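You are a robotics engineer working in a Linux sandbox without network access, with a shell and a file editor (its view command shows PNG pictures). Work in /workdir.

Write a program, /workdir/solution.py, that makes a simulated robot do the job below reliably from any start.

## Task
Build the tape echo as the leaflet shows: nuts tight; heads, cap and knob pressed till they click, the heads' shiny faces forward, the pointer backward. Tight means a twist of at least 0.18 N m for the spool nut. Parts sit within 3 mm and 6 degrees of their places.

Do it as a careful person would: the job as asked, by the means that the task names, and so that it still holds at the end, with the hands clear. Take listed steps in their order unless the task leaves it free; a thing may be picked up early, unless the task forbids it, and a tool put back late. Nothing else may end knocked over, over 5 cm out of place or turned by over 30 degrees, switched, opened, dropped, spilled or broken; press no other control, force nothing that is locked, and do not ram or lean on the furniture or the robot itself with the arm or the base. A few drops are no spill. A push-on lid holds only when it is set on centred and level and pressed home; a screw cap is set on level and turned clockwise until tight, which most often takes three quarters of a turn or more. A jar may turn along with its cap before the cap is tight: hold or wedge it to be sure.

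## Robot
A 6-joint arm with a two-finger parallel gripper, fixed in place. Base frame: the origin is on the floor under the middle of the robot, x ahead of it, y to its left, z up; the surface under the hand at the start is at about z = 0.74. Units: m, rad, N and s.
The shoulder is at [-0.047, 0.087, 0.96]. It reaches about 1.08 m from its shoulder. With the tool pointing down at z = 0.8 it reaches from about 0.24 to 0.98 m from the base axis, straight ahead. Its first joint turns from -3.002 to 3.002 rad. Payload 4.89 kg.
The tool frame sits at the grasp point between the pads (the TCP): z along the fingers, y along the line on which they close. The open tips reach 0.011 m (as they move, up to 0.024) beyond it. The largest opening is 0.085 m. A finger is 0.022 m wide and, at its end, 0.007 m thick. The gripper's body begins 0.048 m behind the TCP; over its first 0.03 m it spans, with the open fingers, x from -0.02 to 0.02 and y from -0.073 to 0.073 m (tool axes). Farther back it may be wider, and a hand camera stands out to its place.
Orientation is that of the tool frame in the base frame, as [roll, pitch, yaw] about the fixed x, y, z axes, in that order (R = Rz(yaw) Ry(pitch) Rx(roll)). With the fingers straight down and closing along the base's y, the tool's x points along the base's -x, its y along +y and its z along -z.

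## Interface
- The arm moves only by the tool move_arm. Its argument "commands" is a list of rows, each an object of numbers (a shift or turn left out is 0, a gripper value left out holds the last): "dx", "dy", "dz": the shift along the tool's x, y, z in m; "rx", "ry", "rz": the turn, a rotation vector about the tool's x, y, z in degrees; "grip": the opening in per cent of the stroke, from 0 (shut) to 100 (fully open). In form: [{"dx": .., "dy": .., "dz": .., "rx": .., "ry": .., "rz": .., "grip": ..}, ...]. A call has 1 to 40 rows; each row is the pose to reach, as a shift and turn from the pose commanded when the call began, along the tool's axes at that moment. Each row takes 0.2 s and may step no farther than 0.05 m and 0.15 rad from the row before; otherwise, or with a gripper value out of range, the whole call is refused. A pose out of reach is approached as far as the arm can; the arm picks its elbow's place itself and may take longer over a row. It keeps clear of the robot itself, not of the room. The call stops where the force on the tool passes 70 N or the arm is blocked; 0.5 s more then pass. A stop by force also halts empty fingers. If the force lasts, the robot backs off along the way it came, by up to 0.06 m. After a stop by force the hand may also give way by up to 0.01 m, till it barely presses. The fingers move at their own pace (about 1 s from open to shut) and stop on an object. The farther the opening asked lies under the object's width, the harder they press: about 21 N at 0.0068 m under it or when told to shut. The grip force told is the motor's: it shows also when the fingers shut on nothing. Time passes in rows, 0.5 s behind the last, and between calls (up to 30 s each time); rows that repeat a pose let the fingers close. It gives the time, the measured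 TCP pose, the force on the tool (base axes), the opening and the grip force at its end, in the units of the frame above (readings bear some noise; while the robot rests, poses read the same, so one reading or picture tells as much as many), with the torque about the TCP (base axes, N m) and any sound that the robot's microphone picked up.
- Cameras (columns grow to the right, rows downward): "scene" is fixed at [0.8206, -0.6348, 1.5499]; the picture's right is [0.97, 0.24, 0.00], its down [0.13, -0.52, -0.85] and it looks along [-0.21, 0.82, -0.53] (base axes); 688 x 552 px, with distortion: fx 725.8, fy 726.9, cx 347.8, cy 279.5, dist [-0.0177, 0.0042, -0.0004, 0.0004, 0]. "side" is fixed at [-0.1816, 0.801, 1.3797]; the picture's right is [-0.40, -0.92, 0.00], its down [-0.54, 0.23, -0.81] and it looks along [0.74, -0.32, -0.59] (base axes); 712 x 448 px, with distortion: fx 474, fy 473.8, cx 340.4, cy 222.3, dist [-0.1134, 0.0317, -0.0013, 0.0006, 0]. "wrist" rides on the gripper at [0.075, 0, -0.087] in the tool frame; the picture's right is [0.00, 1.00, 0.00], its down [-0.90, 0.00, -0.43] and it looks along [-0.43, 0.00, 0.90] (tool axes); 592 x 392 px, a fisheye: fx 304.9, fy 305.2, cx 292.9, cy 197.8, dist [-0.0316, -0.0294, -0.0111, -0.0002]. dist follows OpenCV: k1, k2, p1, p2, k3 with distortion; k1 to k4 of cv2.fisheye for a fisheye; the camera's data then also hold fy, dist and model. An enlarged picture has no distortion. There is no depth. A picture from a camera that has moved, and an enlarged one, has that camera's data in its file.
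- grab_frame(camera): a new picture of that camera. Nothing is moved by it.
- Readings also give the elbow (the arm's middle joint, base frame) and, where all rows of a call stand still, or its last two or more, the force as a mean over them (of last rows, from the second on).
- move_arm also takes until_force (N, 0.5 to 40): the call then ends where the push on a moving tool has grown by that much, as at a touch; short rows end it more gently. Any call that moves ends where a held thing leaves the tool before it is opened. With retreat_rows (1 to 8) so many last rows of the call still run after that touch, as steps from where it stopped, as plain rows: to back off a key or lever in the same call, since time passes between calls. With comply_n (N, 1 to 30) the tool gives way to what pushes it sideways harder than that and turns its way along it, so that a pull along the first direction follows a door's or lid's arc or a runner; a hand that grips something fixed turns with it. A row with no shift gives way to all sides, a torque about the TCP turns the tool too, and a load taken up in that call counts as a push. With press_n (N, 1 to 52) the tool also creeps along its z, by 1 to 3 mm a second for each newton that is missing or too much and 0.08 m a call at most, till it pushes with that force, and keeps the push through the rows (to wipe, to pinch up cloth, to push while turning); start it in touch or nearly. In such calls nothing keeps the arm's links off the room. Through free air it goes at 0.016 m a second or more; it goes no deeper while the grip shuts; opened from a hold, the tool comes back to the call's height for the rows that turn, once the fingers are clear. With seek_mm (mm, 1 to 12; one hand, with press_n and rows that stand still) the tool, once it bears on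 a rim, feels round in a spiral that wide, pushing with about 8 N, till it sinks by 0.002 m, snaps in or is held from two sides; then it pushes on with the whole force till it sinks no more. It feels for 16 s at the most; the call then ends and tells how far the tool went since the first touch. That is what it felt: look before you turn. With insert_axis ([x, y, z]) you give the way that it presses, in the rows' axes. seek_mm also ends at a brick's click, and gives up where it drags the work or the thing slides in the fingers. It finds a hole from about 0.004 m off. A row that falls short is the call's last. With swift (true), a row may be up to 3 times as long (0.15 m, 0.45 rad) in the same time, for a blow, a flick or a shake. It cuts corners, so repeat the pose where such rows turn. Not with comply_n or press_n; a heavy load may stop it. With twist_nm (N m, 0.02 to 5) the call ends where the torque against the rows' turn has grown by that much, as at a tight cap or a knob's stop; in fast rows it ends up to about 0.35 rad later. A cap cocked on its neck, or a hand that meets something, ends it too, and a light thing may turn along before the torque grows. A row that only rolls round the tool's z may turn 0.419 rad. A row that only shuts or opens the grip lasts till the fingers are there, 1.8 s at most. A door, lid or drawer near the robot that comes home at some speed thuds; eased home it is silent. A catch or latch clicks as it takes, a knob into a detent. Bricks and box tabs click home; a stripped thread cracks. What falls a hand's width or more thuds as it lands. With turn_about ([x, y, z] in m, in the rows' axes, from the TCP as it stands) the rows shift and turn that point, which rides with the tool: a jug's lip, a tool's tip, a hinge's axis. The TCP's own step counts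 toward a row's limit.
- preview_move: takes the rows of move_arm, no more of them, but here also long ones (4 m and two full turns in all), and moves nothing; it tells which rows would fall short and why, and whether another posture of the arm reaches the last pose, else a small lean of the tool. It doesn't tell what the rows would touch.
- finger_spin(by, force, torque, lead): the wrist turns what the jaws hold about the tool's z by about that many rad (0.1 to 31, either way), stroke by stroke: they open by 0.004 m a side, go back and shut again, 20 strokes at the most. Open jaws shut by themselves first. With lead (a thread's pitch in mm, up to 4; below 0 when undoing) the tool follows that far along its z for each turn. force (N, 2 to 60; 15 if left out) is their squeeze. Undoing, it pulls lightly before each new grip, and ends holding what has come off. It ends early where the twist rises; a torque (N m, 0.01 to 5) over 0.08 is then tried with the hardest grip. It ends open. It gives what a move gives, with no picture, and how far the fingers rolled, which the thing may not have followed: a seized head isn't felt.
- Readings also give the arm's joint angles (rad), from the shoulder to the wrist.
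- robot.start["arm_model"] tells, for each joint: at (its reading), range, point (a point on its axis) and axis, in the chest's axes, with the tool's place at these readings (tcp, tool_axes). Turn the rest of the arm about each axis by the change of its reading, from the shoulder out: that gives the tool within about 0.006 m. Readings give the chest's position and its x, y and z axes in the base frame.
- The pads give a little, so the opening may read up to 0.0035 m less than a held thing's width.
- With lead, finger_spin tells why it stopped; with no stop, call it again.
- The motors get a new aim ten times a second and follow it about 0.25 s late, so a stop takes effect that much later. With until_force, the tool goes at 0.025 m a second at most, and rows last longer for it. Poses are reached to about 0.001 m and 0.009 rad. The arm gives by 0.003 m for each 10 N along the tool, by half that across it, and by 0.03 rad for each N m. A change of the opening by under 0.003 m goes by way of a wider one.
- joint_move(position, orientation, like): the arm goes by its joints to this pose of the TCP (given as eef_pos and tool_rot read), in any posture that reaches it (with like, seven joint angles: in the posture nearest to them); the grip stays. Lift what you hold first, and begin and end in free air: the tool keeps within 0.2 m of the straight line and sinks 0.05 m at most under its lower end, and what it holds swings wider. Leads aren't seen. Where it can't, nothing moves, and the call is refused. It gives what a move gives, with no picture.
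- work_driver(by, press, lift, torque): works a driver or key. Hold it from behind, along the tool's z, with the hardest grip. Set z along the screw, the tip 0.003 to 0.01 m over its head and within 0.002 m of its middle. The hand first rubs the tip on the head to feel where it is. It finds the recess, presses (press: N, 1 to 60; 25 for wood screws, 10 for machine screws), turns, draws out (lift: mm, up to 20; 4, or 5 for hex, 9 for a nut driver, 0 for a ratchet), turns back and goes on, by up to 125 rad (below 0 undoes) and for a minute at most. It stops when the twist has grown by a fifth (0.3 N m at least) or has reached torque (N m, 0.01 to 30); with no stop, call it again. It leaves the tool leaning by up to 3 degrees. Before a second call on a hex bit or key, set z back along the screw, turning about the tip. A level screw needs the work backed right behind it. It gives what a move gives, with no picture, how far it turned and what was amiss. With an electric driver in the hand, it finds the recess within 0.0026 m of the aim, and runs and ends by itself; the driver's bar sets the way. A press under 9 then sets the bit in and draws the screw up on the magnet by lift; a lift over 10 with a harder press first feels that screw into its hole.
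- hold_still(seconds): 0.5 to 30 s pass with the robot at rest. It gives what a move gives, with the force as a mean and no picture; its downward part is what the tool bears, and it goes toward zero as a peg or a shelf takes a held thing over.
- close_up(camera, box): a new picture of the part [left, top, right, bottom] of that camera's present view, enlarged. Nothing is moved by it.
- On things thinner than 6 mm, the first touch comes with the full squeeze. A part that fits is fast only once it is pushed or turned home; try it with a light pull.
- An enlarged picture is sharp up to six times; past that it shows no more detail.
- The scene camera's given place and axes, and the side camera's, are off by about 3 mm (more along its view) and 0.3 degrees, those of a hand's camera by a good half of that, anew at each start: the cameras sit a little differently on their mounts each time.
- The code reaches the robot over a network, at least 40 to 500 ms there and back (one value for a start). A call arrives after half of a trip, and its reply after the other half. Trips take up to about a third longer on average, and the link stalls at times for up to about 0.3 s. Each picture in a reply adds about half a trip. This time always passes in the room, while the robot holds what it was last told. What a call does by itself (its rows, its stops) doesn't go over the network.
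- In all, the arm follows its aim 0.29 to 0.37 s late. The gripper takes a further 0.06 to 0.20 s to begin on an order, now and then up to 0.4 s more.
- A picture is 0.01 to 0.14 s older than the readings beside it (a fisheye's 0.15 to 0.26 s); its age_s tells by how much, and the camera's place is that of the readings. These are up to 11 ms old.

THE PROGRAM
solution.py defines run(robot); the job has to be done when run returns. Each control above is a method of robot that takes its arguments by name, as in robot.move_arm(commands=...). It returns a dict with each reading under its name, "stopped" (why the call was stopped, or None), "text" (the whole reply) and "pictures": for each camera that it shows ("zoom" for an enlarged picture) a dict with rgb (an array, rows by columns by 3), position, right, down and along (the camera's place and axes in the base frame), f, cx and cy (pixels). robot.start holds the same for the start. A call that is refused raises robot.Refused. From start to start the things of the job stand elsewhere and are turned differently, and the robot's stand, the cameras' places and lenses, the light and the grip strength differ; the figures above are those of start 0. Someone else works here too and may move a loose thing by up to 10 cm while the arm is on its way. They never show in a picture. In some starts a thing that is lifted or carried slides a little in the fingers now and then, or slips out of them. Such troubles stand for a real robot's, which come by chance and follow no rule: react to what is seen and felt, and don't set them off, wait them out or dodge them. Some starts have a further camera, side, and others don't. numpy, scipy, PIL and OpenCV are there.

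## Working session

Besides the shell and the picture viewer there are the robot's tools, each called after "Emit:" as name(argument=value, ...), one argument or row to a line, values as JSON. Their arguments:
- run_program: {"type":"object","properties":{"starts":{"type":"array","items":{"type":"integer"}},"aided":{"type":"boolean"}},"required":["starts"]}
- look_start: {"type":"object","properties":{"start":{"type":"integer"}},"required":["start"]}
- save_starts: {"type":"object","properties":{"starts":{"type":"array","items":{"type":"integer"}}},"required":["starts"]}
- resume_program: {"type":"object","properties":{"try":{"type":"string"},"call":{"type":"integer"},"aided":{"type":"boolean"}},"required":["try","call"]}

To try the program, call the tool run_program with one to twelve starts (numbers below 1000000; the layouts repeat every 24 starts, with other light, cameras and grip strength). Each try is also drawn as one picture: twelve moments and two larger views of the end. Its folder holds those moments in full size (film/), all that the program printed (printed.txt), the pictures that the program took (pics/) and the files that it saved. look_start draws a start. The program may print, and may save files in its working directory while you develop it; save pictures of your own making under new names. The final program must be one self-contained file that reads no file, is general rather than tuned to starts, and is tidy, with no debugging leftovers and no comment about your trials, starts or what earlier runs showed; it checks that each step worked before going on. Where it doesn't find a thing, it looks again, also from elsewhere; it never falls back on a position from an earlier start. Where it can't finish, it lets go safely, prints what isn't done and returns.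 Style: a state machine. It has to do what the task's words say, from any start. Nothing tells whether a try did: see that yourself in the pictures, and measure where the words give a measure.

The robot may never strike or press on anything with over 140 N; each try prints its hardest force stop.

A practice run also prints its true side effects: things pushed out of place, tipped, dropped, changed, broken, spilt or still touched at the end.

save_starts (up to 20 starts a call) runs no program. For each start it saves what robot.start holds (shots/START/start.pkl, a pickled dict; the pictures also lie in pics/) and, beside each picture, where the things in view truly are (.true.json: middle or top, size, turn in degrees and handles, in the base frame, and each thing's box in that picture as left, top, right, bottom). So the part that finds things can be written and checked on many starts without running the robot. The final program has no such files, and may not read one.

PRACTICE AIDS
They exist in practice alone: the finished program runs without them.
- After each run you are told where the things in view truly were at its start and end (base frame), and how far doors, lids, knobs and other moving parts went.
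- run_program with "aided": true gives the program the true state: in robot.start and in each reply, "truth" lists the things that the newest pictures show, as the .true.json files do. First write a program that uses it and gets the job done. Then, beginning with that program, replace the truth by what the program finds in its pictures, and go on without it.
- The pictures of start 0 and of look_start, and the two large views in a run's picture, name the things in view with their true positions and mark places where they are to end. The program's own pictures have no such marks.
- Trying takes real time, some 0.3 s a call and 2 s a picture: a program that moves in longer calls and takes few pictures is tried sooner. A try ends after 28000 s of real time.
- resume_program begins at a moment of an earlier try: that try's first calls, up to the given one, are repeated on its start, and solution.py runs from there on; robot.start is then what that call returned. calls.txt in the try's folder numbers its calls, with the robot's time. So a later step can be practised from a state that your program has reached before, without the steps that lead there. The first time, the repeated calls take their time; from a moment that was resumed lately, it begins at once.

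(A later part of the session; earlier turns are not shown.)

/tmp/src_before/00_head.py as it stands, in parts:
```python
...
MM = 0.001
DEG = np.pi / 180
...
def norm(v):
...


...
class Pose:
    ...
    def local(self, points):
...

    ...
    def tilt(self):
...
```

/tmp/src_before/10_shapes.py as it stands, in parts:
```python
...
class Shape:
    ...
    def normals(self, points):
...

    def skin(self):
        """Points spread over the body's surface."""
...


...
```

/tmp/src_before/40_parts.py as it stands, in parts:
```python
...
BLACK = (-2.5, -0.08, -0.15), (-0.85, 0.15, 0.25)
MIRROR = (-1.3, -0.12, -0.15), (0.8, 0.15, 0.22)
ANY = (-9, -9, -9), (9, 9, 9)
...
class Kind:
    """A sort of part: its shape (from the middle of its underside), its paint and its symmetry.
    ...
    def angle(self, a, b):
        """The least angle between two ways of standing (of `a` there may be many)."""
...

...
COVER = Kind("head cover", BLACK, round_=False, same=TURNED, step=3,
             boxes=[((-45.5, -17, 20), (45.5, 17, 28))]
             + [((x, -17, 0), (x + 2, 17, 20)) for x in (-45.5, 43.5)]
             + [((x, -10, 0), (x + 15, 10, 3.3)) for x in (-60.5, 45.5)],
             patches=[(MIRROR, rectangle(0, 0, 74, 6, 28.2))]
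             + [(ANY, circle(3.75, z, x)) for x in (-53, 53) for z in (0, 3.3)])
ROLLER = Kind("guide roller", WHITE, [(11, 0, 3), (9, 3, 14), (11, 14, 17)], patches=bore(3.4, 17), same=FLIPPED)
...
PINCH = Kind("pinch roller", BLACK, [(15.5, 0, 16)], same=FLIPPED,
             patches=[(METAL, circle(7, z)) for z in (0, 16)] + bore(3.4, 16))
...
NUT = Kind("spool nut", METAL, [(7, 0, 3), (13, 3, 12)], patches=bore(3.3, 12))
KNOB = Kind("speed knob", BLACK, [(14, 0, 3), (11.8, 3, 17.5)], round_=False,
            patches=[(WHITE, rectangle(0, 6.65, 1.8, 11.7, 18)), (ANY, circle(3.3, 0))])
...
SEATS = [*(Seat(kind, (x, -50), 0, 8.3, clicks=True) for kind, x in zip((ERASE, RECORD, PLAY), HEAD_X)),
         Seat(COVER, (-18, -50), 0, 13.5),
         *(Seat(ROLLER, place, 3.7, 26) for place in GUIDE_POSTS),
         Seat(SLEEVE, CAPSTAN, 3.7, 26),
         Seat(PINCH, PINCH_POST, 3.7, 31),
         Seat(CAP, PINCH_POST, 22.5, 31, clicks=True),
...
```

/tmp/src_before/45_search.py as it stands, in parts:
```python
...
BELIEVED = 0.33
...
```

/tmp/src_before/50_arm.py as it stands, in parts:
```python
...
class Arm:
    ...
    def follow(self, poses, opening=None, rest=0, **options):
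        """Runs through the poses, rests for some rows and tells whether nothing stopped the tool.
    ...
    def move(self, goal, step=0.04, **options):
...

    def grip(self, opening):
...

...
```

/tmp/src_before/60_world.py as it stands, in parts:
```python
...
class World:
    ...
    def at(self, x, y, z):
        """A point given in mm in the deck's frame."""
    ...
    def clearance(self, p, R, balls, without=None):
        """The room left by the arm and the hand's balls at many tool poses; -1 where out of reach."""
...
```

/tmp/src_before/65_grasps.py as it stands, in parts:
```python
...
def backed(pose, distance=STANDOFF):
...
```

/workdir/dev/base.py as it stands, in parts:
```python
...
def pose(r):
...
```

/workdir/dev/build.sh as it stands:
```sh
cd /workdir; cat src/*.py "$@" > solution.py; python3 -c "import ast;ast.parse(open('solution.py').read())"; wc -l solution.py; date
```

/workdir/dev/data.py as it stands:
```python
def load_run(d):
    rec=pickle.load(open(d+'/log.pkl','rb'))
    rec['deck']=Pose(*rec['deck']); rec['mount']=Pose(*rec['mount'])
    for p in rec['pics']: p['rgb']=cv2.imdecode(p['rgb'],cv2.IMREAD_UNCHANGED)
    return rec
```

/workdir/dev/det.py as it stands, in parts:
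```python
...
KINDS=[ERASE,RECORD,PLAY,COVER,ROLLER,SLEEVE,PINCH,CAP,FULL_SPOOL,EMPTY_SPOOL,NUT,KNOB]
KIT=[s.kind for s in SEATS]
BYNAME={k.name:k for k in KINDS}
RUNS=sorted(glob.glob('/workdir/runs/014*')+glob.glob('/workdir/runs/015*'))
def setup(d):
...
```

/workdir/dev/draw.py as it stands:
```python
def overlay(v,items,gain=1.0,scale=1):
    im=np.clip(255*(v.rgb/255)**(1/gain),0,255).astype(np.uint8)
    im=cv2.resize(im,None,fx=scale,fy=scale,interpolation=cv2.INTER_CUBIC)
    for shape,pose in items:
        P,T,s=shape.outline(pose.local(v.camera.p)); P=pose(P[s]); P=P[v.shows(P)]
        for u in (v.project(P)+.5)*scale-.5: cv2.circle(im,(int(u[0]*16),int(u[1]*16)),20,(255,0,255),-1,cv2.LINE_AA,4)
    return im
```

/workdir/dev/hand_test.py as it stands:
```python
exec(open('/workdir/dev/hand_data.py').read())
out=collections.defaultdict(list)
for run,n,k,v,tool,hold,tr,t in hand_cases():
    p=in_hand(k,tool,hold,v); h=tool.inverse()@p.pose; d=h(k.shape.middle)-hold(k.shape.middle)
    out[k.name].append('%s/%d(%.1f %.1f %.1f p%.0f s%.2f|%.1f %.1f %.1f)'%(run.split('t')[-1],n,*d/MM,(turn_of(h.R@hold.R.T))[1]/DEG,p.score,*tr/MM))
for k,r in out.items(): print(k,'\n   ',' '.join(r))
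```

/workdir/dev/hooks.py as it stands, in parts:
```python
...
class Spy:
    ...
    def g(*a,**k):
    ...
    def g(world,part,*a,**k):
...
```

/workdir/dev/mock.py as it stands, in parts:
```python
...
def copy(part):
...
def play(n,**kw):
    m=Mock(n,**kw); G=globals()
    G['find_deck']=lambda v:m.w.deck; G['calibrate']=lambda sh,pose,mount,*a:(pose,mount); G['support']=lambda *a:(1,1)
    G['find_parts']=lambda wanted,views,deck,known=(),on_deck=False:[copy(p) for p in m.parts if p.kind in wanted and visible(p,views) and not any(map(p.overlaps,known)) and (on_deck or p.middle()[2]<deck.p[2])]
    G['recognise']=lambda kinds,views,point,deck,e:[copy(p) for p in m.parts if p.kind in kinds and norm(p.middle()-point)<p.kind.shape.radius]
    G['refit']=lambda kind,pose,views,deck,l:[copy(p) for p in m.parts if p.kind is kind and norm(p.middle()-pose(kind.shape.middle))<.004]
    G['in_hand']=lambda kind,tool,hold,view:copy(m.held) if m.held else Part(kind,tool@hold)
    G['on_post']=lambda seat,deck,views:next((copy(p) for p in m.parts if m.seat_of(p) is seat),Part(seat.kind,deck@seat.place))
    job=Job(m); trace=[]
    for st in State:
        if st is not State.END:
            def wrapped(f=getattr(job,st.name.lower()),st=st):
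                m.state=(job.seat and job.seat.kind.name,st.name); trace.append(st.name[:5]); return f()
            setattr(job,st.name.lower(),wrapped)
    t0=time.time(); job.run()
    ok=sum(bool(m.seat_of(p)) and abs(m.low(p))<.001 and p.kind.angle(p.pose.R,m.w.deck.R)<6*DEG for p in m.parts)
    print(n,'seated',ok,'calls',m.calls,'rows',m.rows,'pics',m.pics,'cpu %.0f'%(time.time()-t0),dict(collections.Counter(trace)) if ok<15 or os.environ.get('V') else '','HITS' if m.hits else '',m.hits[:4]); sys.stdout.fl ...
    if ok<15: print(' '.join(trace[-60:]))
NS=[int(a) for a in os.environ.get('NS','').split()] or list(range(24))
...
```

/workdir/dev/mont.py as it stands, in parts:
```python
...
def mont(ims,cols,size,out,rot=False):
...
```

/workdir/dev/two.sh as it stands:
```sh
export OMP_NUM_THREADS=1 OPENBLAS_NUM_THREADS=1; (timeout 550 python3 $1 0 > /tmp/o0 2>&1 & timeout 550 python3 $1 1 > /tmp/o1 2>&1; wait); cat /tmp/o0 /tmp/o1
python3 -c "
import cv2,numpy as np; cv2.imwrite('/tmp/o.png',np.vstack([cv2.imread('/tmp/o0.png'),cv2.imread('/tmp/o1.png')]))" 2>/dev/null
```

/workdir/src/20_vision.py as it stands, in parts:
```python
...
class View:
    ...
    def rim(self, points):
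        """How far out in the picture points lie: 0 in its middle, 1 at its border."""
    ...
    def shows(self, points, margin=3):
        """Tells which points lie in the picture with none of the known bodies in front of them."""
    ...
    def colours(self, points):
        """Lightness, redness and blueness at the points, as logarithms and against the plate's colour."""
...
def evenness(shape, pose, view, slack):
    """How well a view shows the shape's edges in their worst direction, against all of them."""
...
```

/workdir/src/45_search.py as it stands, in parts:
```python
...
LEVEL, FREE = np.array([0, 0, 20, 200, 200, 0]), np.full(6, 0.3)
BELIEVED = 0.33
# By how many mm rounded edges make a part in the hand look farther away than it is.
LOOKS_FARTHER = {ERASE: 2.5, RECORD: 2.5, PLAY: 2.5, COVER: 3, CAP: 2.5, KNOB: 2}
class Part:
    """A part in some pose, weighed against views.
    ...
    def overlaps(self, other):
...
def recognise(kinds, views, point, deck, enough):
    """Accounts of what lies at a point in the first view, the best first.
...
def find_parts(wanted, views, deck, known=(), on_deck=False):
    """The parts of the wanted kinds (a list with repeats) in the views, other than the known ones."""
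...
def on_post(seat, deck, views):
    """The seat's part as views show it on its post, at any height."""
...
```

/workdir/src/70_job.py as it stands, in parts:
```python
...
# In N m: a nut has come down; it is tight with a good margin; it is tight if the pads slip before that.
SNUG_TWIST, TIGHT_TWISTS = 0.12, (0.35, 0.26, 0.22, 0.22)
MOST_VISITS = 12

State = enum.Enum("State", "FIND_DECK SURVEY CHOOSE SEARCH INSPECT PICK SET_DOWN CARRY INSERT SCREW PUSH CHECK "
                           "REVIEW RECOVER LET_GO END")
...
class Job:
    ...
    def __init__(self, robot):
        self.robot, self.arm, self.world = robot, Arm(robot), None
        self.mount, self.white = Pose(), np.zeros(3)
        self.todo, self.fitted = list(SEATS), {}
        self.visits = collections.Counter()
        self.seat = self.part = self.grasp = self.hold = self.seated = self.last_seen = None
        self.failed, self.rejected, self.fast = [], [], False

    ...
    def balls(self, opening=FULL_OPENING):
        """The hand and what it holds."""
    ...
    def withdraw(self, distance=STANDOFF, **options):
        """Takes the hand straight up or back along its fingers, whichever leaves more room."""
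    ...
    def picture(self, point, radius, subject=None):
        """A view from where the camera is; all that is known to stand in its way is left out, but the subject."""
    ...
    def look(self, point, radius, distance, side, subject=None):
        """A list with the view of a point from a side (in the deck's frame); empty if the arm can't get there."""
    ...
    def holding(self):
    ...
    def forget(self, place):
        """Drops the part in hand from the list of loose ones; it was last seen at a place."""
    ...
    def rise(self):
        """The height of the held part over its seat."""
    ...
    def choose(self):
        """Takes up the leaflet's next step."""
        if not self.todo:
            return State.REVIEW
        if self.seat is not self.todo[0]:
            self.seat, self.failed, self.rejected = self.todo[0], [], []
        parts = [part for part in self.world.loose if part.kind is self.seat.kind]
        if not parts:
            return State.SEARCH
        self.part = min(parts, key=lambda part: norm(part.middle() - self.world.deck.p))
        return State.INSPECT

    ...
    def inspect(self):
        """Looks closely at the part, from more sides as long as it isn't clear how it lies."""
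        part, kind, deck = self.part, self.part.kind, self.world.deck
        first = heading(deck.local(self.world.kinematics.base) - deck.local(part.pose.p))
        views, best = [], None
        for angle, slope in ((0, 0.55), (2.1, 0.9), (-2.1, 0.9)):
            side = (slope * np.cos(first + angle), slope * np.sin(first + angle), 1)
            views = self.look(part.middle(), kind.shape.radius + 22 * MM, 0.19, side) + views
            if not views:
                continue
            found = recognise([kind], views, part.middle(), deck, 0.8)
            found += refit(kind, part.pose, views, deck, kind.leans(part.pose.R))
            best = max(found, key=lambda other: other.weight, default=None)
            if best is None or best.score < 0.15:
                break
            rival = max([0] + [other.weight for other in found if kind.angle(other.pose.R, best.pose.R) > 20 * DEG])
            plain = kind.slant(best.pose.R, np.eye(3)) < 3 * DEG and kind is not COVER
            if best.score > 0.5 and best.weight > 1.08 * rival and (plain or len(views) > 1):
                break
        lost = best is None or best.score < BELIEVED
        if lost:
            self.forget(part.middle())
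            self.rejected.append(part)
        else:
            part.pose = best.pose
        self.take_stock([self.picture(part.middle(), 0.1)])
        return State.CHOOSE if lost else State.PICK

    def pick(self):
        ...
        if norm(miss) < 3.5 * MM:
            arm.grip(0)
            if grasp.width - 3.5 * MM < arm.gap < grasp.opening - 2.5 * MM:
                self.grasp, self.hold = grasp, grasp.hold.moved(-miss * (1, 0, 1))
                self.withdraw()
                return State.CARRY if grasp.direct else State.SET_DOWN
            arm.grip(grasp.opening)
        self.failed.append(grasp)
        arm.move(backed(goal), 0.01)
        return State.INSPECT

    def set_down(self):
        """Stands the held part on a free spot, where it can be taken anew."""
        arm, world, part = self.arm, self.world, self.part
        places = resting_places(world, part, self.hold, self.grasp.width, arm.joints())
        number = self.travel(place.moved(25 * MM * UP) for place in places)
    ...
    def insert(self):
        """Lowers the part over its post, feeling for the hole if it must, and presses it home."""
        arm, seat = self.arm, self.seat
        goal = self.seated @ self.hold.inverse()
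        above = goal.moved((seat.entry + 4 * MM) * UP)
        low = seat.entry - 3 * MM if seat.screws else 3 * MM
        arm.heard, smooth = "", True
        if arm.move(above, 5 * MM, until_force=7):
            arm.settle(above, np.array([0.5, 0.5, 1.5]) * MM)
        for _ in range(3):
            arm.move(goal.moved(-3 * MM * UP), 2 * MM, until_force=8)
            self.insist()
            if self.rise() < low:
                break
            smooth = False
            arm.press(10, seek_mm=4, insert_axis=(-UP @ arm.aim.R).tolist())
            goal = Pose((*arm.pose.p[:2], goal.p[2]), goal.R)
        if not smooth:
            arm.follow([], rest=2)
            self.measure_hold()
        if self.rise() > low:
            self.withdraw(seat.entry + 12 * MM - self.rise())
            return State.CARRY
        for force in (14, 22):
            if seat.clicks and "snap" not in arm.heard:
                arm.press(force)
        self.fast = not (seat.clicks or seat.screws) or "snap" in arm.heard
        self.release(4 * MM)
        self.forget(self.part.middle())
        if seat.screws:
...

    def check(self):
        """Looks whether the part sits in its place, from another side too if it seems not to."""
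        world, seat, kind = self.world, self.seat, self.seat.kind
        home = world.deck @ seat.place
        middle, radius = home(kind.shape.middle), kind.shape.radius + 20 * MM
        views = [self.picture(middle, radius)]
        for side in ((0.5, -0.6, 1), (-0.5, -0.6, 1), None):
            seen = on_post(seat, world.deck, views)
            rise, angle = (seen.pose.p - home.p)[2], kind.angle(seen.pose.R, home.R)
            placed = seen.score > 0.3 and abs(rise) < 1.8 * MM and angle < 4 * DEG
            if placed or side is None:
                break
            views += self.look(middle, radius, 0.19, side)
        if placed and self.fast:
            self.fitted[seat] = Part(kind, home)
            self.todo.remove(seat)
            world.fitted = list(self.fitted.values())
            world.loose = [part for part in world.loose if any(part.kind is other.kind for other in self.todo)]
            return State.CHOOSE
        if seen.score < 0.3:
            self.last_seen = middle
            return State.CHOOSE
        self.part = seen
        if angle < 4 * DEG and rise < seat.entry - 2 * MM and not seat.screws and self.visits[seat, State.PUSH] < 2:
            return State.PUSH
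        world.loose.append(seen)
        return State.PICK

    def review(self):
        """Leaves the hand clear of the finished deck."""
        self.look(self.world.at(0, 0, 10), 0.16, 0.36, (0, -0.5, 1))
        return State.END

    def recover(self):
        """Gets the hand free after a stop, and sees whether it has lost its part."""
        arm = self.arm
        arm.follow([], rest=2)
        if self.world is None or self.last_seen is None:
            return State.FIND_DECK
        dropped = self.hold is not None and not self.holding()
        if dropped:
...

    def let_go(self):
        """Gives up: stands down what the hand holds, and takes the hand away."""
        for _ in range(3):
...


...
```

```bash
cd /workdir; python3 - <<'E'
def sub(f,a,b):
    s=open(f).read(); assert s.count(a)==1,(f,a,s.count(a)); open(f,'w').write(s.replace(a,b))
J='src/70_job.py'
sub(J,'(0.35, 0.26, 0.22, 0.22)','(0.35, 0.26, 0.22, 0.2)')
sub(J,'MOST_VISITS = 12','MOST_VISITS = 16')
sub(J,'''self.todo, self.fitted = list(SEATS), {}''','''self.todo, self.unreviewed, self.fitted = list(SEATS), list(SEATS), {}''')
sub(J,'''        self.part = min(parts, key=lambda part: norm(part.middle() - self.world.deck.p))
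''','''        self.part = max(parts, key=lambda part: part.score)
''')
sub(J,'''        arm.move(backed(goal), 0.01)
        return State.INSPECT
''','''        arm.move(backed(goal), 0.01)
        if len(self.failed) % 3:
            return State.INSPECT
        self.forget(part.middle())
        self.rejected += [part, part]
        return State.CHOOSE
''')
sub(J,'''            if self.rise() < low:
                break
''','''            if is_down():
                break
''')
sub(J,'''        if self.rise() > low:
''','''        if not is_down():
''')
sub(J,'''        low = seat.entry - 3 * MM if seat.screws else 3 * MM
        arm.heard, smooth = "", True
''','''        arm.heard, smooth = "", True

        def is_down():
            return "snap" in arm.heard or self.rise() < (seat.entry - 3 * MM if seat.screws else 3 * MM)

''')
s=open(J).read()
a=s.index('    def check(self):'); b=s.index('    def let_go(self):')
s=s[:a]+'''    def check(self):
        """Looks whether the part sits in its place, from other sides too if it seems not to."""
        world, seat, kind = self.world, self.seat, self.seat.kind
        home = world.deck @ seat.place
        middle, radius = home(kind.shape.middle), kind.shape.radius + 20 * MM
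        views = [self.picture(middle, radius)]
        for side in ((0.5, -0.6, 1), (-0.5, -0.6, 1), None):
            seen = on_post(seat, world.deck, views)
            if sits(seen, home, SEATED) or side is None:
                break
            views += self.look(middle, radius, 0.19, side)
        if sits(seen, home, SEATED) and self.fast:
            self.fitted[seat] = Part(kind, home)
            self.todo.remove(seat)
            world.fitted = list(self.fitted.values())
            world.loose = [part for part in world.loose if any(part.kind is other.kind for other in self.todo)]
            return State.CHOOSE
        self.part, self.last_seen = seen, middle
        if seen.score < SEEN:
            return State.CHOOSE
        remedy = State.SCREW if seat.screws else State.PUSH
        if sits(seen, home, seat.entry - 2 * MM) and self.visits[seat, remedy] < 3:
            return remedy
        world.loose.append(seen)
        return State.PICK

    def review(self):
        """Takes the hand clear of the deck and looks from there whether all that is in sight still sits."""
        world = self.world
        self.look(world.at(0, 0, 10), 0.16, 0.32, (0, -0.3, 1))
        while self.unreviewed:
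            seat = self.unreviewed.pop(0)
            part = self.fitted[seat]
            view = self.picture(part.middle(), seat.kind.shape.radius + 20 * MM, part)
            in_sight = view.shows(part.pose(seat.kind.hull)).mean() > 0.8
            if in_sight and not sits(on_post(seat, world.deck, [view]), part.pose, 2 * SEATED):
                world.fitted.remove(self.fitted.pop(seat))
                self.seat, self.todo, self.fast = seat, [seat], True
                return State.CHECK
        return State.END

    def recover(self):
        """Gets the hand free after a stop, and sees whether it has lost its part."""
        arm, world, seat = self.arm, self.world, self.seat
        arm.follow([], rest=2)
        if self.last_seen is None:
            return State.FIND_DECK
        dropped = self.hold is not None and not self.holding()
        if dropped:
            self.forget(arm.pose(self.hold.p))
            self.hold, self.fast = None, not (seat.clicks or seat.screws)
        if world.clearance(arm.aim.p[None], arm.aim.R[None], self.balls())[0] < 0.02:
            self.withdraw(0.03, until_force=15)
        if self.hold is not None:
            return State.CARRY if self.grasp.direct else State.SET_DOWN
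        if seat is None:
            return State.SURVEY
        over_post = norm((self.last_seen - world.deck(seat.place.p))[:2]) < 30 * MM
        return State.CHECK if over_post and seat in self.todo else State.CHOOSE

'''+s[b:]
open(J,'w').write(s)
S='src/45_search.py'
open(S,'a').write('''

def sits(part, home, slack):
    """Tells whether a part is seen to stand as in its home pose, at most `slack` higher."""
    return (part.score >= SEEN and abs((part.pose.p - home.p)[2]) < slack
            and part.kind.angle(part.pose.R, home.R) < 4 * DEG)
''')
sub(S,'''BELIEVED = 0.33
''','''BELIEVED, SEEN = 0.33, 0.3
SEATED = 1.8 * MM
''')
E
python3 dev/hand_test.py > /tmp/h.txt; python3 - <<'E'
import re,numpy as np
t=open('/tmp/h.txt').read()
r=np.array([[float(x) for x in m] for m in re.findall(r'\((\S+) (\S+) (\S+) p(\S+) s([\d.]+)\|(\S+) (\S+) (\S+)\)',t)])
e=r[:,:3]-r[:,5:]; print(len(r),e.mean(0).round(2),e.std(0).round(2),np.abs(e).max(0), np.abs(r[:,3]).max())
E
sh dev/two.sh dev/survey_test.py 2>&1 | cut -c1-150
```

```text
103 [0.15 0.   0.6 ] [0.59 0.31 0.74] [1.8 0.7 2.7] 1.0
4_start0 15 26.8 scores 0.60 0.61 0.64 0.66 0.68 0.69 0.74 0.75 0.78 0.79 0.79 0.80 0.82 0.82 0.84
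4_start2 15 34.9 scores 0.51 0.55 0.71 0.74 0.75 0.79 0.79 0.80 0.82 0.84 0.84 0.85 0.86 0.90 0.91
     speed knob 0.55 truth speed knob 96 [1.3 6.  0. ]
5_start1 15 30.9 scores 0.51 0.64 0.66 0.69 0.69 0.71 0.74 0.75 0.77 0.79 0.83 0.84 0.84 0.85 0.87
_start15 15 32.1 scores 0.50 0.50 0.52 0.53 0.58 0.60 0.63 0.64 0.67 0.70 0.70 0.70 0.70 0.74 0.83
     speed knob 0.50 truth speed knob 0 [2.2 0.  8.6]
_start23 15 28.0 scores 0.53 0.54 0.59 0.62 0.64 0.66 0.67 0.71 0.71 0.71 0.78 0.79 0.81 0.81 0.82
5_start6 15 34.2 scores 0.58 0.59 0.61 0.62 0.63 0.67 0.69 0.70 0.70 0.76 0.78 0.80 0.80 0.81 0.83
_start14 15 24.6 scores 0.54 0.56 0.58 0.61 0.61 0.64 0.66 0.69 0.72 0.76 0.77 0.78 0.78 0.85 0.89
     speed knob 0.58 truth speed knob 32 [ 1.9  0.5 11.2]
     capstan sleeve 0.72 truth capstan sleeve 0 [ 1.2 10.1  0. ]
_start20 14 38.0 scores 0.48 0.50 0.50 0.52 0.54 0.55 0.62 0.63 0.63 0.69 0.71 0.74 0.75 0.79
     guide roller 0.50 truth speed knob 0 [2.2 0.  0. ]
     MISSED guide roller 90
_start12 15 33.3 scores 0.49 0.50 0.59 0.61 0.61 0.65 0.66 0.67 0.68 0.68 0.69 0.70 0.78 0.80 0.84
     erase head 0.68 truth erase head 0 [4.  0.  0.8]
     speed knob 0.59 truth speed knob 0 [4.4 0.  0.6]
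     roller cap 0.61 truth roller cap 0 [4. 0. 0.]
_start17 15 40.0 scores 0.61 0.65 0.66 0.67 0.68 0.69 0.76 0.77 0.77 0.78 0.81 0.82 0.83 0.85 0.90
5_start5 15 39.5 scores 0.56 0.56 0.58 0.58 0.64 0.66 0.68 0.72 0.72 0.74 0.78 0.80 0.80 0.85 0.86
5_start9 15 20.0 scores 0.57 0.59 0.69 0.69 0.71 0.72 0.78 0.79 0.80 0.83 0.84 0.87 0.87 0.88 0.90
```

```bash
cd /workdir; sed -n 1,14p dev/lib.py; NS="0 2 5 17" SLIP=0.01 SHOVE=0.005 V=1 sh dev/two.sh dev/mock.py 2>&1 | cut -c1-420
```

```text
import glob,pickle,sys,time,json,os
def load(g,upto='99'):
    for f in sorted(glob.glob('/workdir/src/*.py')):
        if f.split('/')[-1][:2]<=upto: exec(compile(open(f).read(),f,'exec'),g)
    g['np'].set_printoptions(precision=4,suppress=True,linewidth=170)
   mock: moved erase head [  30. -211.  -51.] 180
   mock: slip guide roller [-112.  -12.   12.] 0
   mock: slip guide roller [112. -12.  12.] 0
   mock: slip pinch roller [ 66. -47.  12.] 0
   mock: slip empty spool [78. 46. 12.] 0
   mock: moved spool nut [-279.  141.  -49.] 90
   mock: moved spool nut [-217.   62.  -37.] 90
   mock: moved speed knob [302.  -8. -36.] 90
   mock: moved speed knob [241.  24. -36.] 90
0 seated 15 calls 304 rows 2569 pics 143 cpu 51 {'FIND_': 1, 'SURVE': 1, 'CHOOS': 20, 'INSPE': 23, 'PICK': 20, 'SET_D': 5, 'CARRY': 15, 'INSER': 13, 'CHECK': 15, 'RECOV': 4, 'SCREW': 2, 'SEARC': 1, 'REVIE': 1} HITS [(('empty spool', 'RECOVER'), np.float64(-1.6)), (('empty spool', 'RECOVER'), np.float64(-1.6)), (('empty spool', 'RECOVER'), np.float64(-1.6))]
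   mock: moved play head [  42. -147.  -53.] 90
   mock: moved guide roller [271. -35. -39.] 90
   mock: moved guide roller [307.  -0. -39.] 90
   mock: slip record head [-194.   55.  -41.] 90
   mock: slip guide roller [83.  8. 11.] 90
   mock: slip guide roller [112. -12.  12.] 180
   mock: moved empty spool [210. -46. -43.] 0
   mock: slip guide roller [235.  79. -39.] 90
   mock: moved pinch roller [355. 164. -46.] 90
   mock: slip spool nut [78. 46. 32.] 0
   mock: moved speed knob [ 293. -186.  -48.] 90
   mock: moved speed knob [ 241. -231.  -48.] 90
   mock: slip speed knob [ 222. -215.  -48.] 90
   mock: slip speed knob [ 274. -226.  -53.] 0
5 seated 15 calls 531 rows 4641 pics 251 cpu 114 {'FIND_': 1, 'SURVE': 1, 'CHOOS': 29, 'INSPE': 34, 'PICK': 40, 'CARRY': 29, 'INSER': 24, 'CHECK': 28, 'SET_D': 14, 'RECOV': 7, 'SEARC': 5, 'PUSH': 3, 'SCREW': 2, 'REVIE': 1} HITS [(('guide roller', 'PUSH'), np.float64(-1.9)), (('guide roller', 'PUSH'), np.float64(-1.9)), (('guide roller', 'PUSH'), np.float64(-1.9)), (('guide roller', 'PUSH'), np.float64(-1.9))]
   mock: moved capstan sleeve [ 213. -127.  -54.] 90
   mock: slip play head [ 13. -50.  11.] 0
   mock: slip guide roller [-98. -64.  12.] 0
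   mock: slip guide roller [155. -37. -39.] 90
   mock: slip empty spool [211.  34. -43.] 0
   mock: moved guide roller [222. -72. -39.] 90
   mock: slip guide roller [274. -84. -39.] 90
   mock: slip guide roller [300.  24. -39.] 90
   mock: moved guide roller [283.  68. -39.] 90
   mock: moved guide roller [281. -35. -39.] 90
   mock: slip guide roller [ 262. -137.  -51.] 90
   mock: slip pinch roller [ 66. -47.  12.] 0
   mock: slip empty spool [299.  53. -43.] 0
   mock: slip spool nut [-78.  46.  32.] 0
   mock: moved spool nut [ 244. -151.  -49.] 90
   mock: moved spool nut [ 242. -170.  -49.] 90
   mock: slip spool nut [ 143. -205.  -49.] 90
   mock: slip spool nut [ 156. -162.  -49.] 90
   mock: slip spool nut [ 133. -220.  -49.] 90
   mock: slip spool nut [ 107. -287.  -49.] 90
   mock: moved speed knob [334.  32. -41.] 0
   mock: moved speed knob [290.  43. -36.] 90
   mock: slip speed knob [ 0. 51. 13.] 0
2 seated 15 calls 436 rows 3707 pics 217 cpu 89 {'FIND_': 1, 'SURVE': 1, 'CHOOS': 42, 'INSPE': 40, 'PICK': 35, 'CARRY': 17, 'INSER': 11, 'CHECK': 18, 'RECOV': 15, 'PUSH': 2, 'SEARC': 10, 'SET_D': 14, 'SCREW': 2, 'REVIE': 1} HITS [(('play head', 'PUSH'), np.float64(-2.1)), (('play head', 'PUSH'), np.float64(-2.1)), (('play head', 'PUSH'), np.float64(-2.1)), (('play head', 'PUSH'), np.float64(-2.1))]
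   mock: moved speed knob [196. -60. -36.] 90
   mock: moved empty spool [ 109. -216.  -55.] 0
   mock: moved record head [-440.  -14.  -53.] 90
   mock: slip record head [-450.   -7.  -51.] 0
   mock: slip head cover [-18. -50.  14.] 0
   mock: slip capstan sleeve [404. -29. -54.] 90
   mock: moved spool nut [-274. -132.  -49.] 90
   mock: moved speed knob [173. -43. -36.] 90
17 seated 15 calls 314 rows 2561 pics 147 cpu 48 {'FIND_': 1, 'SURVE': 1, 'CHOOS': 23, 'INSPE': 24, 'PICK': 21, 'CARRY': 15, 'INSER': 15, 'CHECK': 15, 'RECOV': 3, 'SEARC': 2, 'SET_D': 4, 'SCREW': 2, 'REVIE': 1}  []
```

```bash
cd /workdir; python3 - <<'E'
def sub(f,a,b):
    s=open(f).read(); assert s.count(a)==1,(f,a,s.count(a)); open(f,'w').write(s.replace(a,b))
sub('src/45_search.py','abs((part.pose.p - home.p)[2]) < slack','abs((part.middle() - home(part.kind.shape.middle))[2]) < slack')
sub('src/70_job.py','''not (seat.clicks or seat.screws)
        if world.clearance''','''not (seat.clicks or seat.screws)
            arm.grip(self.grasp.width + 4 * MM)
        if world.clearance''')
sub('dev/mock.py',"    if ok<15: print(' '.join(trace[-60:]))","    if ok<15 or os.environ.get('T'): print(' '.join(trace).replace('INSPE PICK CARRY INSER CHECK','.').replace(' CHOOS ',' | ')[-1500:])")
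E
NS="5 2" SLIP=0.01 SHOVE=0.005 T=1 sh dev/two.sh dev/mock.py 2>&1 | grep -v "mock:" | cut -c1-1500
```

```text
5 seated 15 calls 459 rows 4105 pics 233 cpu 75   []
FIND_ SURVE | . | INSPE PICK SET_D INSPE PICK CARRY RECOV | SEARC | INSPE PICK SET_D INSPE PICK CARRY RECOV CHECK | SEARC | INSPE | SEARC | INSPE PICK SET_D . | INSPE PICK SET_D INSPE PICK RECOV | SEARC | INSPE | SEARC | INSPE PICK SET_D RECOV | SEARC | . | INSPE PICK CARRY RECOV CHECK | INSPE PICK SET_D RECOV | INSPE PICK CARRY RECOV | INSPE PICK SET_D . | INSPE PICK SET_D . | SEARC | INSPE PICK SET_D . | INSPE PICK RECOV | SEARC | INSPE PICK SET_D . | INSPE PICK RECOV | SEARC | INSPE | INSPE PICK SET_D . | . | INSPE | . | . | INSPE PICK CARRY INSER SCREW CHECK | INSPE | INSPE PICK SET_D INSPE PICK CARRY INSER SCREW CHECK | . | REVIE
2 seated 15 calls 392 rows 3178 pics 189 cpu 72  HITS [(('play head', 'PUSH'), np.float64(-2.1)), (('play head', 'PUSH'), np.float64(-2.1)), (('play head', 'PUSH'), np.float64(-2.1)), (('play head', 'PUSH'), np.float64(-2.1))]
FIND_ SURVE | . | . | INSPE PICK CARRY RECOV CHECK PUSH CHECK | . | INSPE PICK CARRY RECOV | . | . | SEARC | INSPE PICK SET_D RECOV | SEARC | INSPE PICK SET_D . | INSPE PICK SET_D RECOV | SEARC | INSPE | SEARC | INSPE PICK SET_D . | INSPE PICK CARRY RECOV CHECK | INSPE | INSPE PICK INSPE | INSPE PICK SET_D . | . | . | INSPE PICK CARRY INSER SCREW CHECK | INSPE PICK CARRY RECOV | SEARC | INSPE PICK SET_D RECOV | SEARC | INSPE PICK SET_D INSPE PICK CARRY RECOV | SEARC | INSPE PICK SET_D RECOV | SEARC | INSPE PICK SET_D INSPE PICK CARRY INSER SCREW CHECK | INSPE | INSPE PICK SET_D INSPE | . | REVIE
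```

```bash
cd /workdir; cat > /tmp/s20.py <<'E'
exec(open('/workdir/dev/det.py').read())
d='/workdir/runs/014_start20'
rec=setup(d); deck=rec['deck']; T=rec['truth0']
vs=[p['view'] for p in rec['pics'] if p['tag']=='survey']
for t in T:
    if t['name'] in('guide roller','speed knob'): print(t['name'],t['tilt'],(deck.local(t['centre'])/MM).round())
if sys.argv[1]=='1': evenness=lambda *a:1
ims=[]
for t in T:
    if t['name']=='speed knob' or (t['name']=='guide roller' and t['tilt']>45):
        c=np.array(t['centre']); v=min(vs,key=lambda v:v.rim(c))
        F=recognise([ROLLER,KNOB],[v]+[u for u in vs if u is not v],c,deck,0.55)
        for f in F[:4]: print(t['name'],'->',f.kind.name,'%.2f %.3f'%(f.score,f.weight),round(f.pose.tilt()/DEG),(norm(f.middle()-c)/MM).round(1),round(float(evenness(f.kind.shape,f.pose,v,.75*MM)),2))
        ims.append(overlay(v,[(F[0].kind.shape,F[0].pose)],1.5))
mont(ims,6,400,'/tmp/o%s.png'%sys.argv[1])
F=find_parts(KIT,vs,deck); print([(f.kind.name,round(f.score,2),(deck.local(f.middle())/MM).round()) for f in F if f.kind in(ROLLER,KNOB)])
E
sh dev/two.sh /tmp/s20.py
```

```text
speed knob 0 [ 224. -133.  -52.]
guide roller 0 [250. -10. -41.]
guide roller 0 [297. -94. -41.]
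guide roller 90 [348. 139. -51.]
speed knob -> guide roller 0.50 0.343 0 2.2 0.95
speed knob -> speed knob 0.40 0.287 0 1.9 0.87
speed knob -> guide roller 0.33 0.212 90 3.2 0.92
speed knob -> speed knob 0.25 0.151 180 2.5 0.85
guide roller -> guide roller 0.53 0.337 90 2.8 0.93
guide roller -> guide roller 0.38 0.259 0 3.9 0.78
guide roller -> guide roller 0.33 0.218 90 2.7 0.8
guide roller -> speed knob 0.22 0.143 34 22.5 0.36
[('guide roller', np.float64(0.75), array([299., -95., -41.])), ('guide roller', np.float64(0.62), array([251., -10., -42.])), ('guide roller', np.float64(0.5), array([ 225., -133.,  -54.]))]
speed knob 0 [ 224. -133.  -52.]
guide roller 0 [250. -10. -41.]
guide roller 0 [297. -94. -41.]
guide roller 90 [348. 139. -51.]
speed knob -> guide roller 0.50 0.343 0 2.2 1.0
speed knob -> speed knob 0.40 0.287 0 1.9 1.0
speed knob -> guide roller 0.33 0.212 90 3.2 1.0
speed knob -> speed knob 0.25 0.151 180 2.5 1.0
guide roller -> guide roller 0.56 0.359 90 2.8 1.0
guide roller -> guide roller 0.38 0.259 0 3.9 1.0
guide roller -> guide roller 0.33 0.218 90 2.7 1.0
guide roller -> speed knob 0.18 0.114 90 21.0 1.0
[('guide roller', np.float64(0.75), array([299., -95., -41.])), ('guide roller', np.float64(0.62), array([251., -10., -42.])), ('guide roller', np.float64(0.56), array([351., 139., -51.])), ('speed knob', np.float64(0.4), array([ 226., -133.,  -53.]))]
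```

View /tmp/o.png

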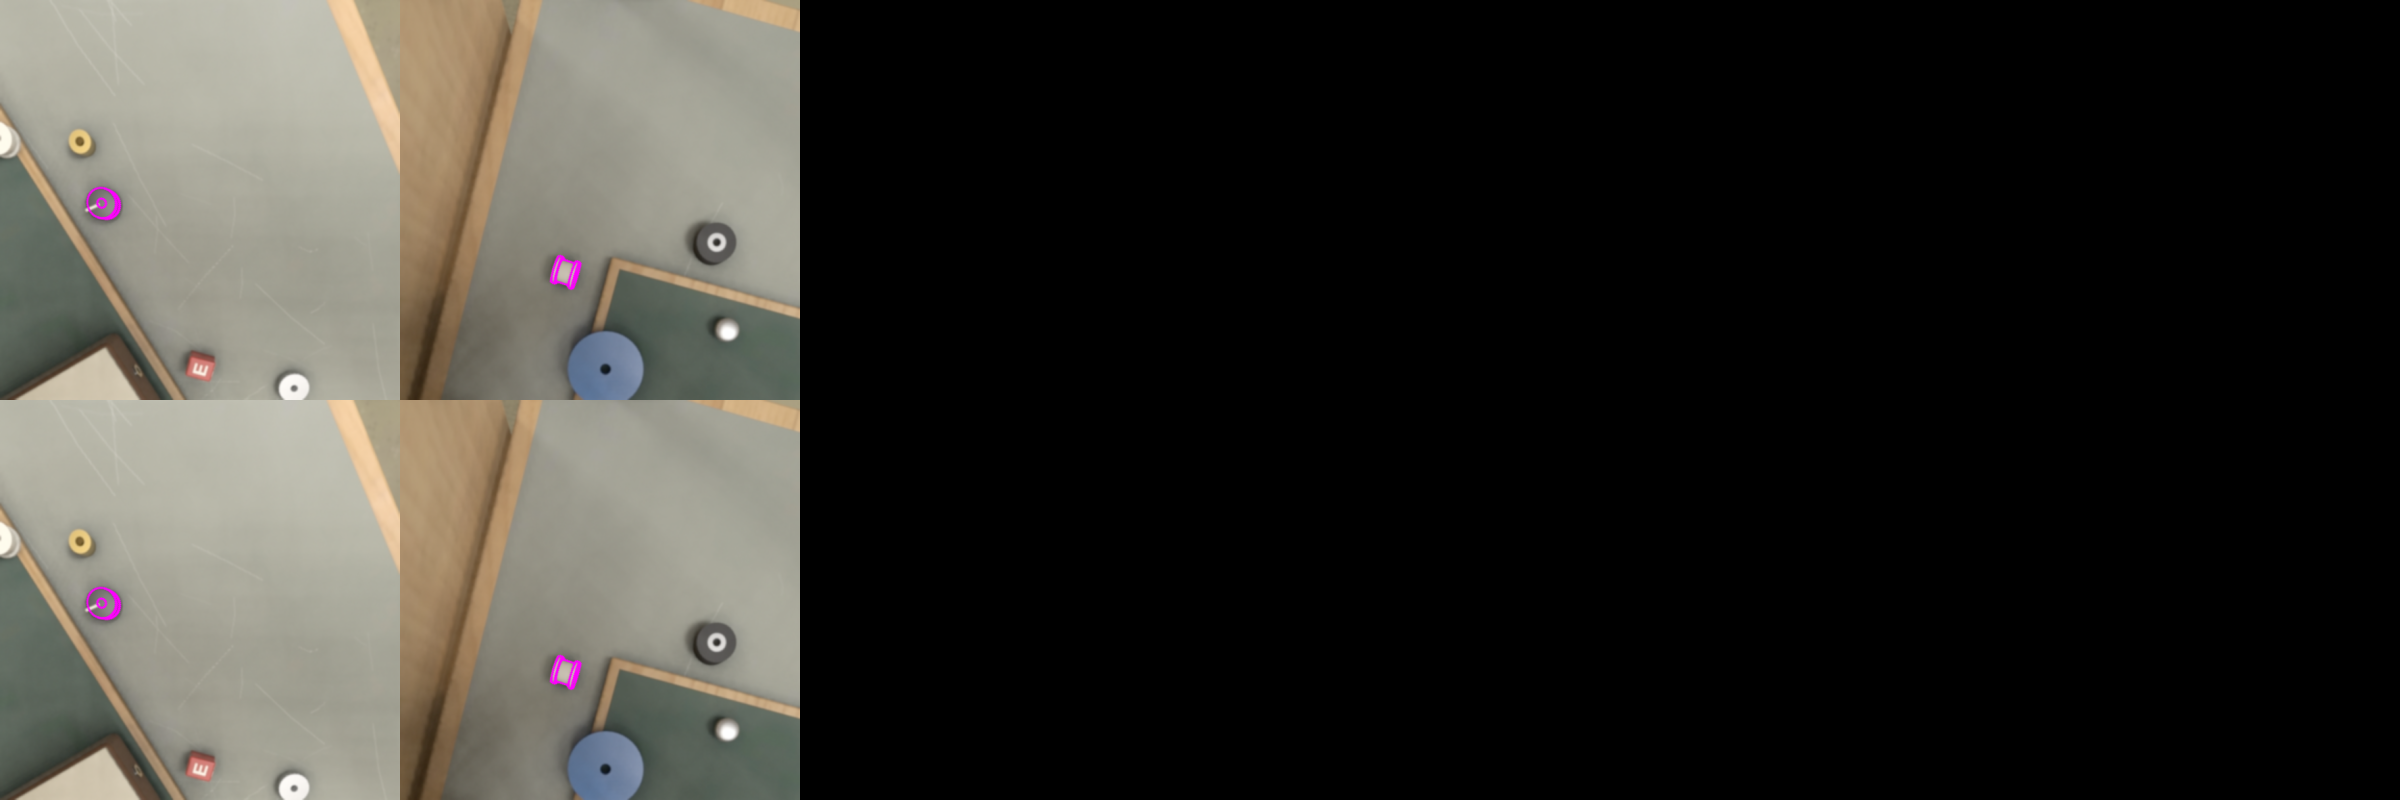

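```bash
cd /workdir; cat > /tmp/rival.py <<'E'
exec(open('/workdir/dev/det.py').read())
rng=np.random.default_rng(0); R=collections.defaultdict(list); tt=[]
for d in RUNS[int(sys.argv[1])::2]:
    rec=setup(d); deck=rec['deck']
    for t in rec['truth0']:
        vs=[p['view'] for p in rec['pics'] if p['tag']=='close' and p['truth'] is t]
        if not vs: continue
        k=BYNAME[t['name']]; c=np.array(t['centre'])+rng.normal(0,0.002,3)
        F=recognise([k],vs,c,deck,0.8)
        if not F: continue
        t0=time.time(); G=[g for g in recognise([o for o in KINDS if o is not k],vs,c,deck,0) if g.overlaps(F[0])]; tt.append(time.time()-t0)
        if G and G[0].score>.25: R[k.name].append('%s:%s %.2f/%.2f w%.2f'%(d.split('t')[-1],G[0].kind.name,G[0].score,F[0].score,G[0].weight/F[0].weight))
        if k in(KNOB,PINCH,COVER) and t['tilt']<3:
            L=[]
            for p in rec['pics']:
                if p['tag'] in('survey','close'):
                    s=F[0].pose(k.skin[(k.normals[:,2]*F[0].pose.R[2,2]>.9)&(k.paint==0)&(np.abs(k.skin[:,2]-k.shape.middle[2])>.0065)])
                    if p['view'].shows(s).all(): L.append(np.median(p['view'].colours(s)[:,0]))
            R['light '+k.name].append('%.1f..%.1f'%(min(L),max(L)))
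for n,e in R.items(): print(n,' | '.join(e))
print('time',np.mean(tt),np.max(tt))
E
sh dev/two.sh /tmp/rival.py
```

```text
spool nut 0:guide roller 0.30/0.81 w0.42 | 0:guide roller 0.33/0.90 w0.39 | 2:guide roller 0.34/0.83 w0.45 | 2:guide roller 0.35/0.90 w0.43 | 1:guide roller 0.34/0.80 w0.47 | 1:guide roller 0.33/0.73 w0.50 | 15:guide roller 0.31/0.85 w0.41 | 15:speed knob 0.34/0.70 w0.55 | 23:guide roller 0.31/0.82 w0.42 | 23:speed knob 0.33/0.47 w0.73 | 6:guide roller 0.32/0.76 w0.46 | 6:guide roller 0.34/0.80 w0.47
light pinch roller -1.5..-1.2 | -1.5..-1.2 | -1.4..-1.1 | -1.8..-1.5 | -1.4..-1.2 | -1.7..-1.2
guide roller 0:spool nut 0.41/0.73 w0.50 | 0:spool nut 0.40/0.78 w0.46 | 0:spool nut 0.45/0.83 w0.49 | 2:spool nut 0.40/0.66 w0.56 | 2:spool nut 0.48/0.76 w0.57 | 2:spool nut 0.45/0.80 w0.51 | 1:roller cap 0.57/0.75 w0.58 | 1:roller cap 0.47/0.70 w0.54 | 1:spool nut 0.48/0.88 w0.49 | 15:roller cap 0.47/0.73 w0.53 | 15:spool nut 0.47/0.68 w0.63 | 15:roller cap 0.49/0.80 w0.50 | 23:spool nut 0.54/0.74 w0.67 | 23:spool nut 0.47/0.75 w0.56 | 23:spool nut 0.41/0.74 w0.50 | 6:roller cap 0.49/0.62 w0.66 | 6:roller cap 0.50/0.78 w0.48 | 6:spool nut 0.50/0.87 w0.53
speed knob 0:pinch roller 0.35/0.78 w0.39 | 2:pinch roller 0.31/0.59 w0.49 | 1:pinch roller 0.30/0.77 w0.35 | 15:roller cap 0.43/0.78 w0.40 | 23:roller cap 0.33/0.73 w0.36 | 6:pinch roller 0.39/0.83 w0.40
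light speed knob -1.5..-0.6 | -1.5..-0.8 | -1.4..-0.6 | -1.2..-0.9 | -1.3..-1.1
pinch roller 2:roller cap 0.31/0.93 w0.27 | 15:speed knob 0.27/0.91 w0.30 | 23:roller cap 0.30/0.85 w0.28
head cover 1:spool nut 0.43/0.68 w0.39
light head cover -1.6..-1.3 | -1.8..-1.2
record head 15:capstan sleeve 0.43/0.76 w0.42
play head 23:spool nut 0.34/0.76 w0.37
capstan sleeve 23:record head 0.26/0.80 w0.37
roller cap 6:speed knob 0.25/0.74 w0.40
time 0.5166715833875868 1.2110321521759033
spool nut 14:guide roller 0.35/0.76 w0.50 | 14:speed knob 0.39/0.75 w0.51 | 20:guide roller 0.34/0.89 w0.42 | 20:guide roller 0.34/0.90 w0.41 | 12:guide roller 0.32/0.76 w0.47 | 12:guide roller 0.36/0.92 w0.42 | 17:speed knob 0.40/0.82 w0.47 | 17:speed knob 0.33/0.67 w0.56 | 5:guide roller 0.33/0.87 w0.42 | 5:guide roller 0.33/0.78 w0.47 | 9:guide roller 0.34/0.75 w0.50 | 9:speed knob 0.35/0.84 w0.47
guide roller 14:spool nut 0.52/0.70 w0.68 | 14:spool nut 0.43/0.74 w0.52 | 14:roller cap 0.52/0.82 w0.49 | 20:spool nut 0.43/0.81 w0.48 | 20:spool nut 0.47/0.80 w0.53 | 20:roller cap 0.54/0.61 w0.70 | 12:spool nut 0.45/0.78 w0.52 | 12:spool nut 0.45/0.74 w0.55 | 12:roller cap 0.45/0.55 w0.67 | 17:roller cap 0.52/0.84 w0.47 | 17:spool nut 0.45/0.72 w0.57 | 17:spool nut 0.44/0.79 w0.50 | 5:spool nut 0.39/0.74 w0.48 | 5:spool nut 0.41/0.84 w0.44 | 5:spool nut 0.44/0.86 w0.47 | 9:roller cap 0.38/0.67 w0.50 | 9:spool nut 0.51/0.80 w0.58 | 9:spool nut 0.47/0.77 w0.54
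roller cap 14:spool nut 0.27/0.73 w0.42 | 5:guide roller 0.27/0.65 w0.47 | 9:guide roller 0.32/0.76 w0.52
speed knob 14:pinch roller 0.27/0.72 w0.38 | 20:roller cap 0.32/0.77 w0.31 | 12:roller cap 0.46/0.79 w0.43 | 17:pinch roller 0.32/0.76 w0.37 | 5:pinch roller 0.34/0.76 w0.39 | 9:pinch roller 0.34/0.83 w0.36
light pinch roller -1.4..-1.2 | -1.8..-1.1 | -1.5..-1.1 | -1.6..-1.6 | -1.5..-1.0
light head cover -1.3..-1.3 | -1.7..-1.0 | -1.7..-1.2 | -1.4..-1.2
light speed knob -1.4..-0.3 | -1.2..-0.6 | -1.6..-0.6 | -1.3..-0.6 | -1.3..-0.9
pinch roller 20:speed knob 0.40/0.88 w0.40 | 12:speed knob 0.31/0.78 w0.35 | 9:speed knob 0.33/0.78 w0.37
capstan sleeve 12:spool nut 0.25/0.85 w0.29
record head 9:capstan sleeve 0.30/0.67 w0.38
erase head 9:speed knob 0.26/0.81 w0.26
time 0.49886838859981963 1.9148585796356201
```

```bash
cd /workdir; python3 - <<'E'
def sub(f,a,b):
    s=open(f).read(); assert s.count(a)==1,(f,a,s.count(a)); open(f,'w').write(s.replace(a,b))
sub('src/40_parts.py','''MIRROR = (''','''GLOSSY_BLACK = (-2.5, -0.08, -0.15), (-0.55, 0.15, 0.25)
MIRROR = (''')
sub('src/40_parts.py','Kind("speed knob", BLACK,','Kind("speed knob", GLOSSY_BLACK,')
sub('src/70_job.py','''        lost = best is None or best.score < BELIEVED
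''','''        kinds = [other for other in dict.fromkeys(seat.kind for seat in self.todo) if other is not kind]
        lost = best is None or best.score < BELIEVED or any(
            other.weight > best.weight and other.overlaps(best)
            for other in recognise(kinds, views, best.middle(), deck, best.score))
''')
sub('src/70_job.py','''"""Looks closely at the part, from more sides as long as it isn't clear how it lies."""''','''"""Looks closely whether the part is what it seemed, from more sides as long as it isn't clear how it lies."""''')
E
sh dev/two.sh dev/survey_test.py 2>&1 | cut -c1-110;  sh dev/two.sh dev/close_test.py 2>&1 | grep -v "min score" | cut -c1-150
```

```text
4_start0 15 30.6 scores 0.61 0.64 0.66 0.68 0.68 0.69 0.74 0.75 0.78 0.79 0.79 0.80 0.82 0.82 0.84
4_start2 15 41.3 scores 0.51 0.55 0.71 0.74 0.75 0.79 0.79 0.80 0.82 0.84 0.84 0.85 0.86 0.90 0.91
     speed knob 0.55 truth speed knob 96 [1.3 6.  0. ]
5_start1 15 30.0 scores 0.51 0.64 0.66 0.69 0.69 0.74 0.75 0.75 0.77 0.79 0.83 0.84 0.84 0.85 0.87
_start15 15 26.8 scores 0.50 0.52 0.53 0.58 0.58 0.60 0.63 0.64 0.67 0.70 0.70 0.70 0.70 0.74 0.83
     speed knob 0.58 truth speed knob 0 [ 2.3  0.  11.8]
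_start23 15 23.1 scores 0.53 0.54 0.59 0.62 0.66 0.66 0.67 0.71 0.71 0.71 0.78 0.79 0.81 0.81 0.82
5_start6 15 40.1 scores 0.58 0.59 0.61 0.62 0.63 0.67 0.69 0.70 0.70 0.76 0.78 0.80 0.80 0.81 0.83
_start14 15 29.9 scores 0.54 0.56 0.57 0.61 0.61 0.64 0.66 0.69 0.72 0.76 0.77 0.78 0.78 0.85 0.89
     capstan sleeve 0.72 truth capstan sleeve 0 [ 1.2 10.1  0. ]
_start20 15 40.6 scores 0.48 0.50 0.52 0.53 0.54 0.55 0.59 0.62 0.63 0.63 0.69 0.71 0.74 0.75 0.79
_start12 15 29.3 scores 0.49 0.50 0.61 0.61 0.65 0.66 0.67 0.68 0.68 0.69 0.70 0.70 0.78 0.80 0.84
     erase head 0.68 truth erase head 0 [4.  0.  0.8]
     roller cap 0.61 truth roller cap 0 [4. 0. 0.]
_start17 15 38.1 scores 0.65 0.66 0.67 0.68 0.69 0.70 0.76 0.77 0.77 0.78 0.81 0.82 0.83 0.85 0.90
5_start5 15 39.0 scores 0.56 0.58 0.58 0.64 0.66 0.68 0.70 0.72 0.72 0.74 0.78 0.80 0.80 0.85 0.86
5_start9 15 25.2 scores 0.57 0.59 0.69 0.69 0.71 0.72 0.78 0.79 0.80 0.83 0.84 0.87 0.87 0.88 0.90
_start2 head cover 7 score 0.39 rival 0.57 [5.1 0.4 0.7]
_start2 speed knob 96 score 0.59 rival 0.66 [1.3 6.  0. ]
_start1 roller cap 87 score 0.68 rival 0.90 [2. 3. 0.]
start23 roller cap 0 score 0.55 rival 0.75 [15.3  0.   0. ]
start23 spool nut 30 score 0.47 rival 0.53 [ 2.1 10.7  0. ]
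_start6 head cover 8 score 0.47 rival 0.66 [9.5 6.3 5.4]
start14 speed knob 32 score 0.72 rival 0.75 [1.4 0.7 3.4]
start17 erase head 0 score 0.48 rival 0.95 [1.  0.  0.4]
```

```bash
cd /workdir; python3 - <<'E'
def sub(f,a,b):
    s=open(f).read(); assert s.count(a)==1,(f,a,s.count(a)); open(f,'w').write(s.replace(a,b))
sub('src/70_job.py','''            rival = max([0] + [other.weight for other in found if kind.angle(other.pose.R, best.pose.R) > 20 * DEG])
''','''            rival = max([0] + [other.weight for other in found if kind.angle(other.pose.R, best.pose.R) > 20 * DEG
                               or norm(other.middle() - best.middle()) > 6 * MM])
''')
sub('dev/mock.py',"G['recognise']=lambda kinds,views,point,deck,e:[copy(p) for p in m.parts if p.kind in kinds and norm(p.middle()-point)<p.kind.shape.radius]","G['recognise']=lambda kinds,views,point,deck,e:[copy(p) for p in m.parts if p.kind in kinds and norm(p.middle()-point)<p.kind.shape.radius and views]")
E
NS="14 23" sh dev/two.sh dev/mock.py; sh dev/build.sh dev/hooks.py
```

```text
14 seated 15 calls 294 rows 2271 pics 129 cpu 47   []
23 seated 15 calls 279 rows 2170 pics 121 cpu 43   []
1875 solution.py
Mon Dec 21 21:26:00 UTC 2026
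```

```bash
cd /workdir; ls runs | tail -5; wc -l solution.py; tail -3 solution.py | cut -c1-200; cat src/*.py dev/hooks.py | diff - solution.py && echo same
```

```text
018_start8
019_start14
019_start6
019_start7
019_start8
1875 solution.py
    try: job.run()
    except Exception: print(traceback.format_exc()[-900:]); say(traceback.format_exc())
    print(' '.join(trace).replace('ins pic car ins che','.').replace(' | ',' ')[-700:],'real %.0f s'%(time.time()-Log.t0))
same
```

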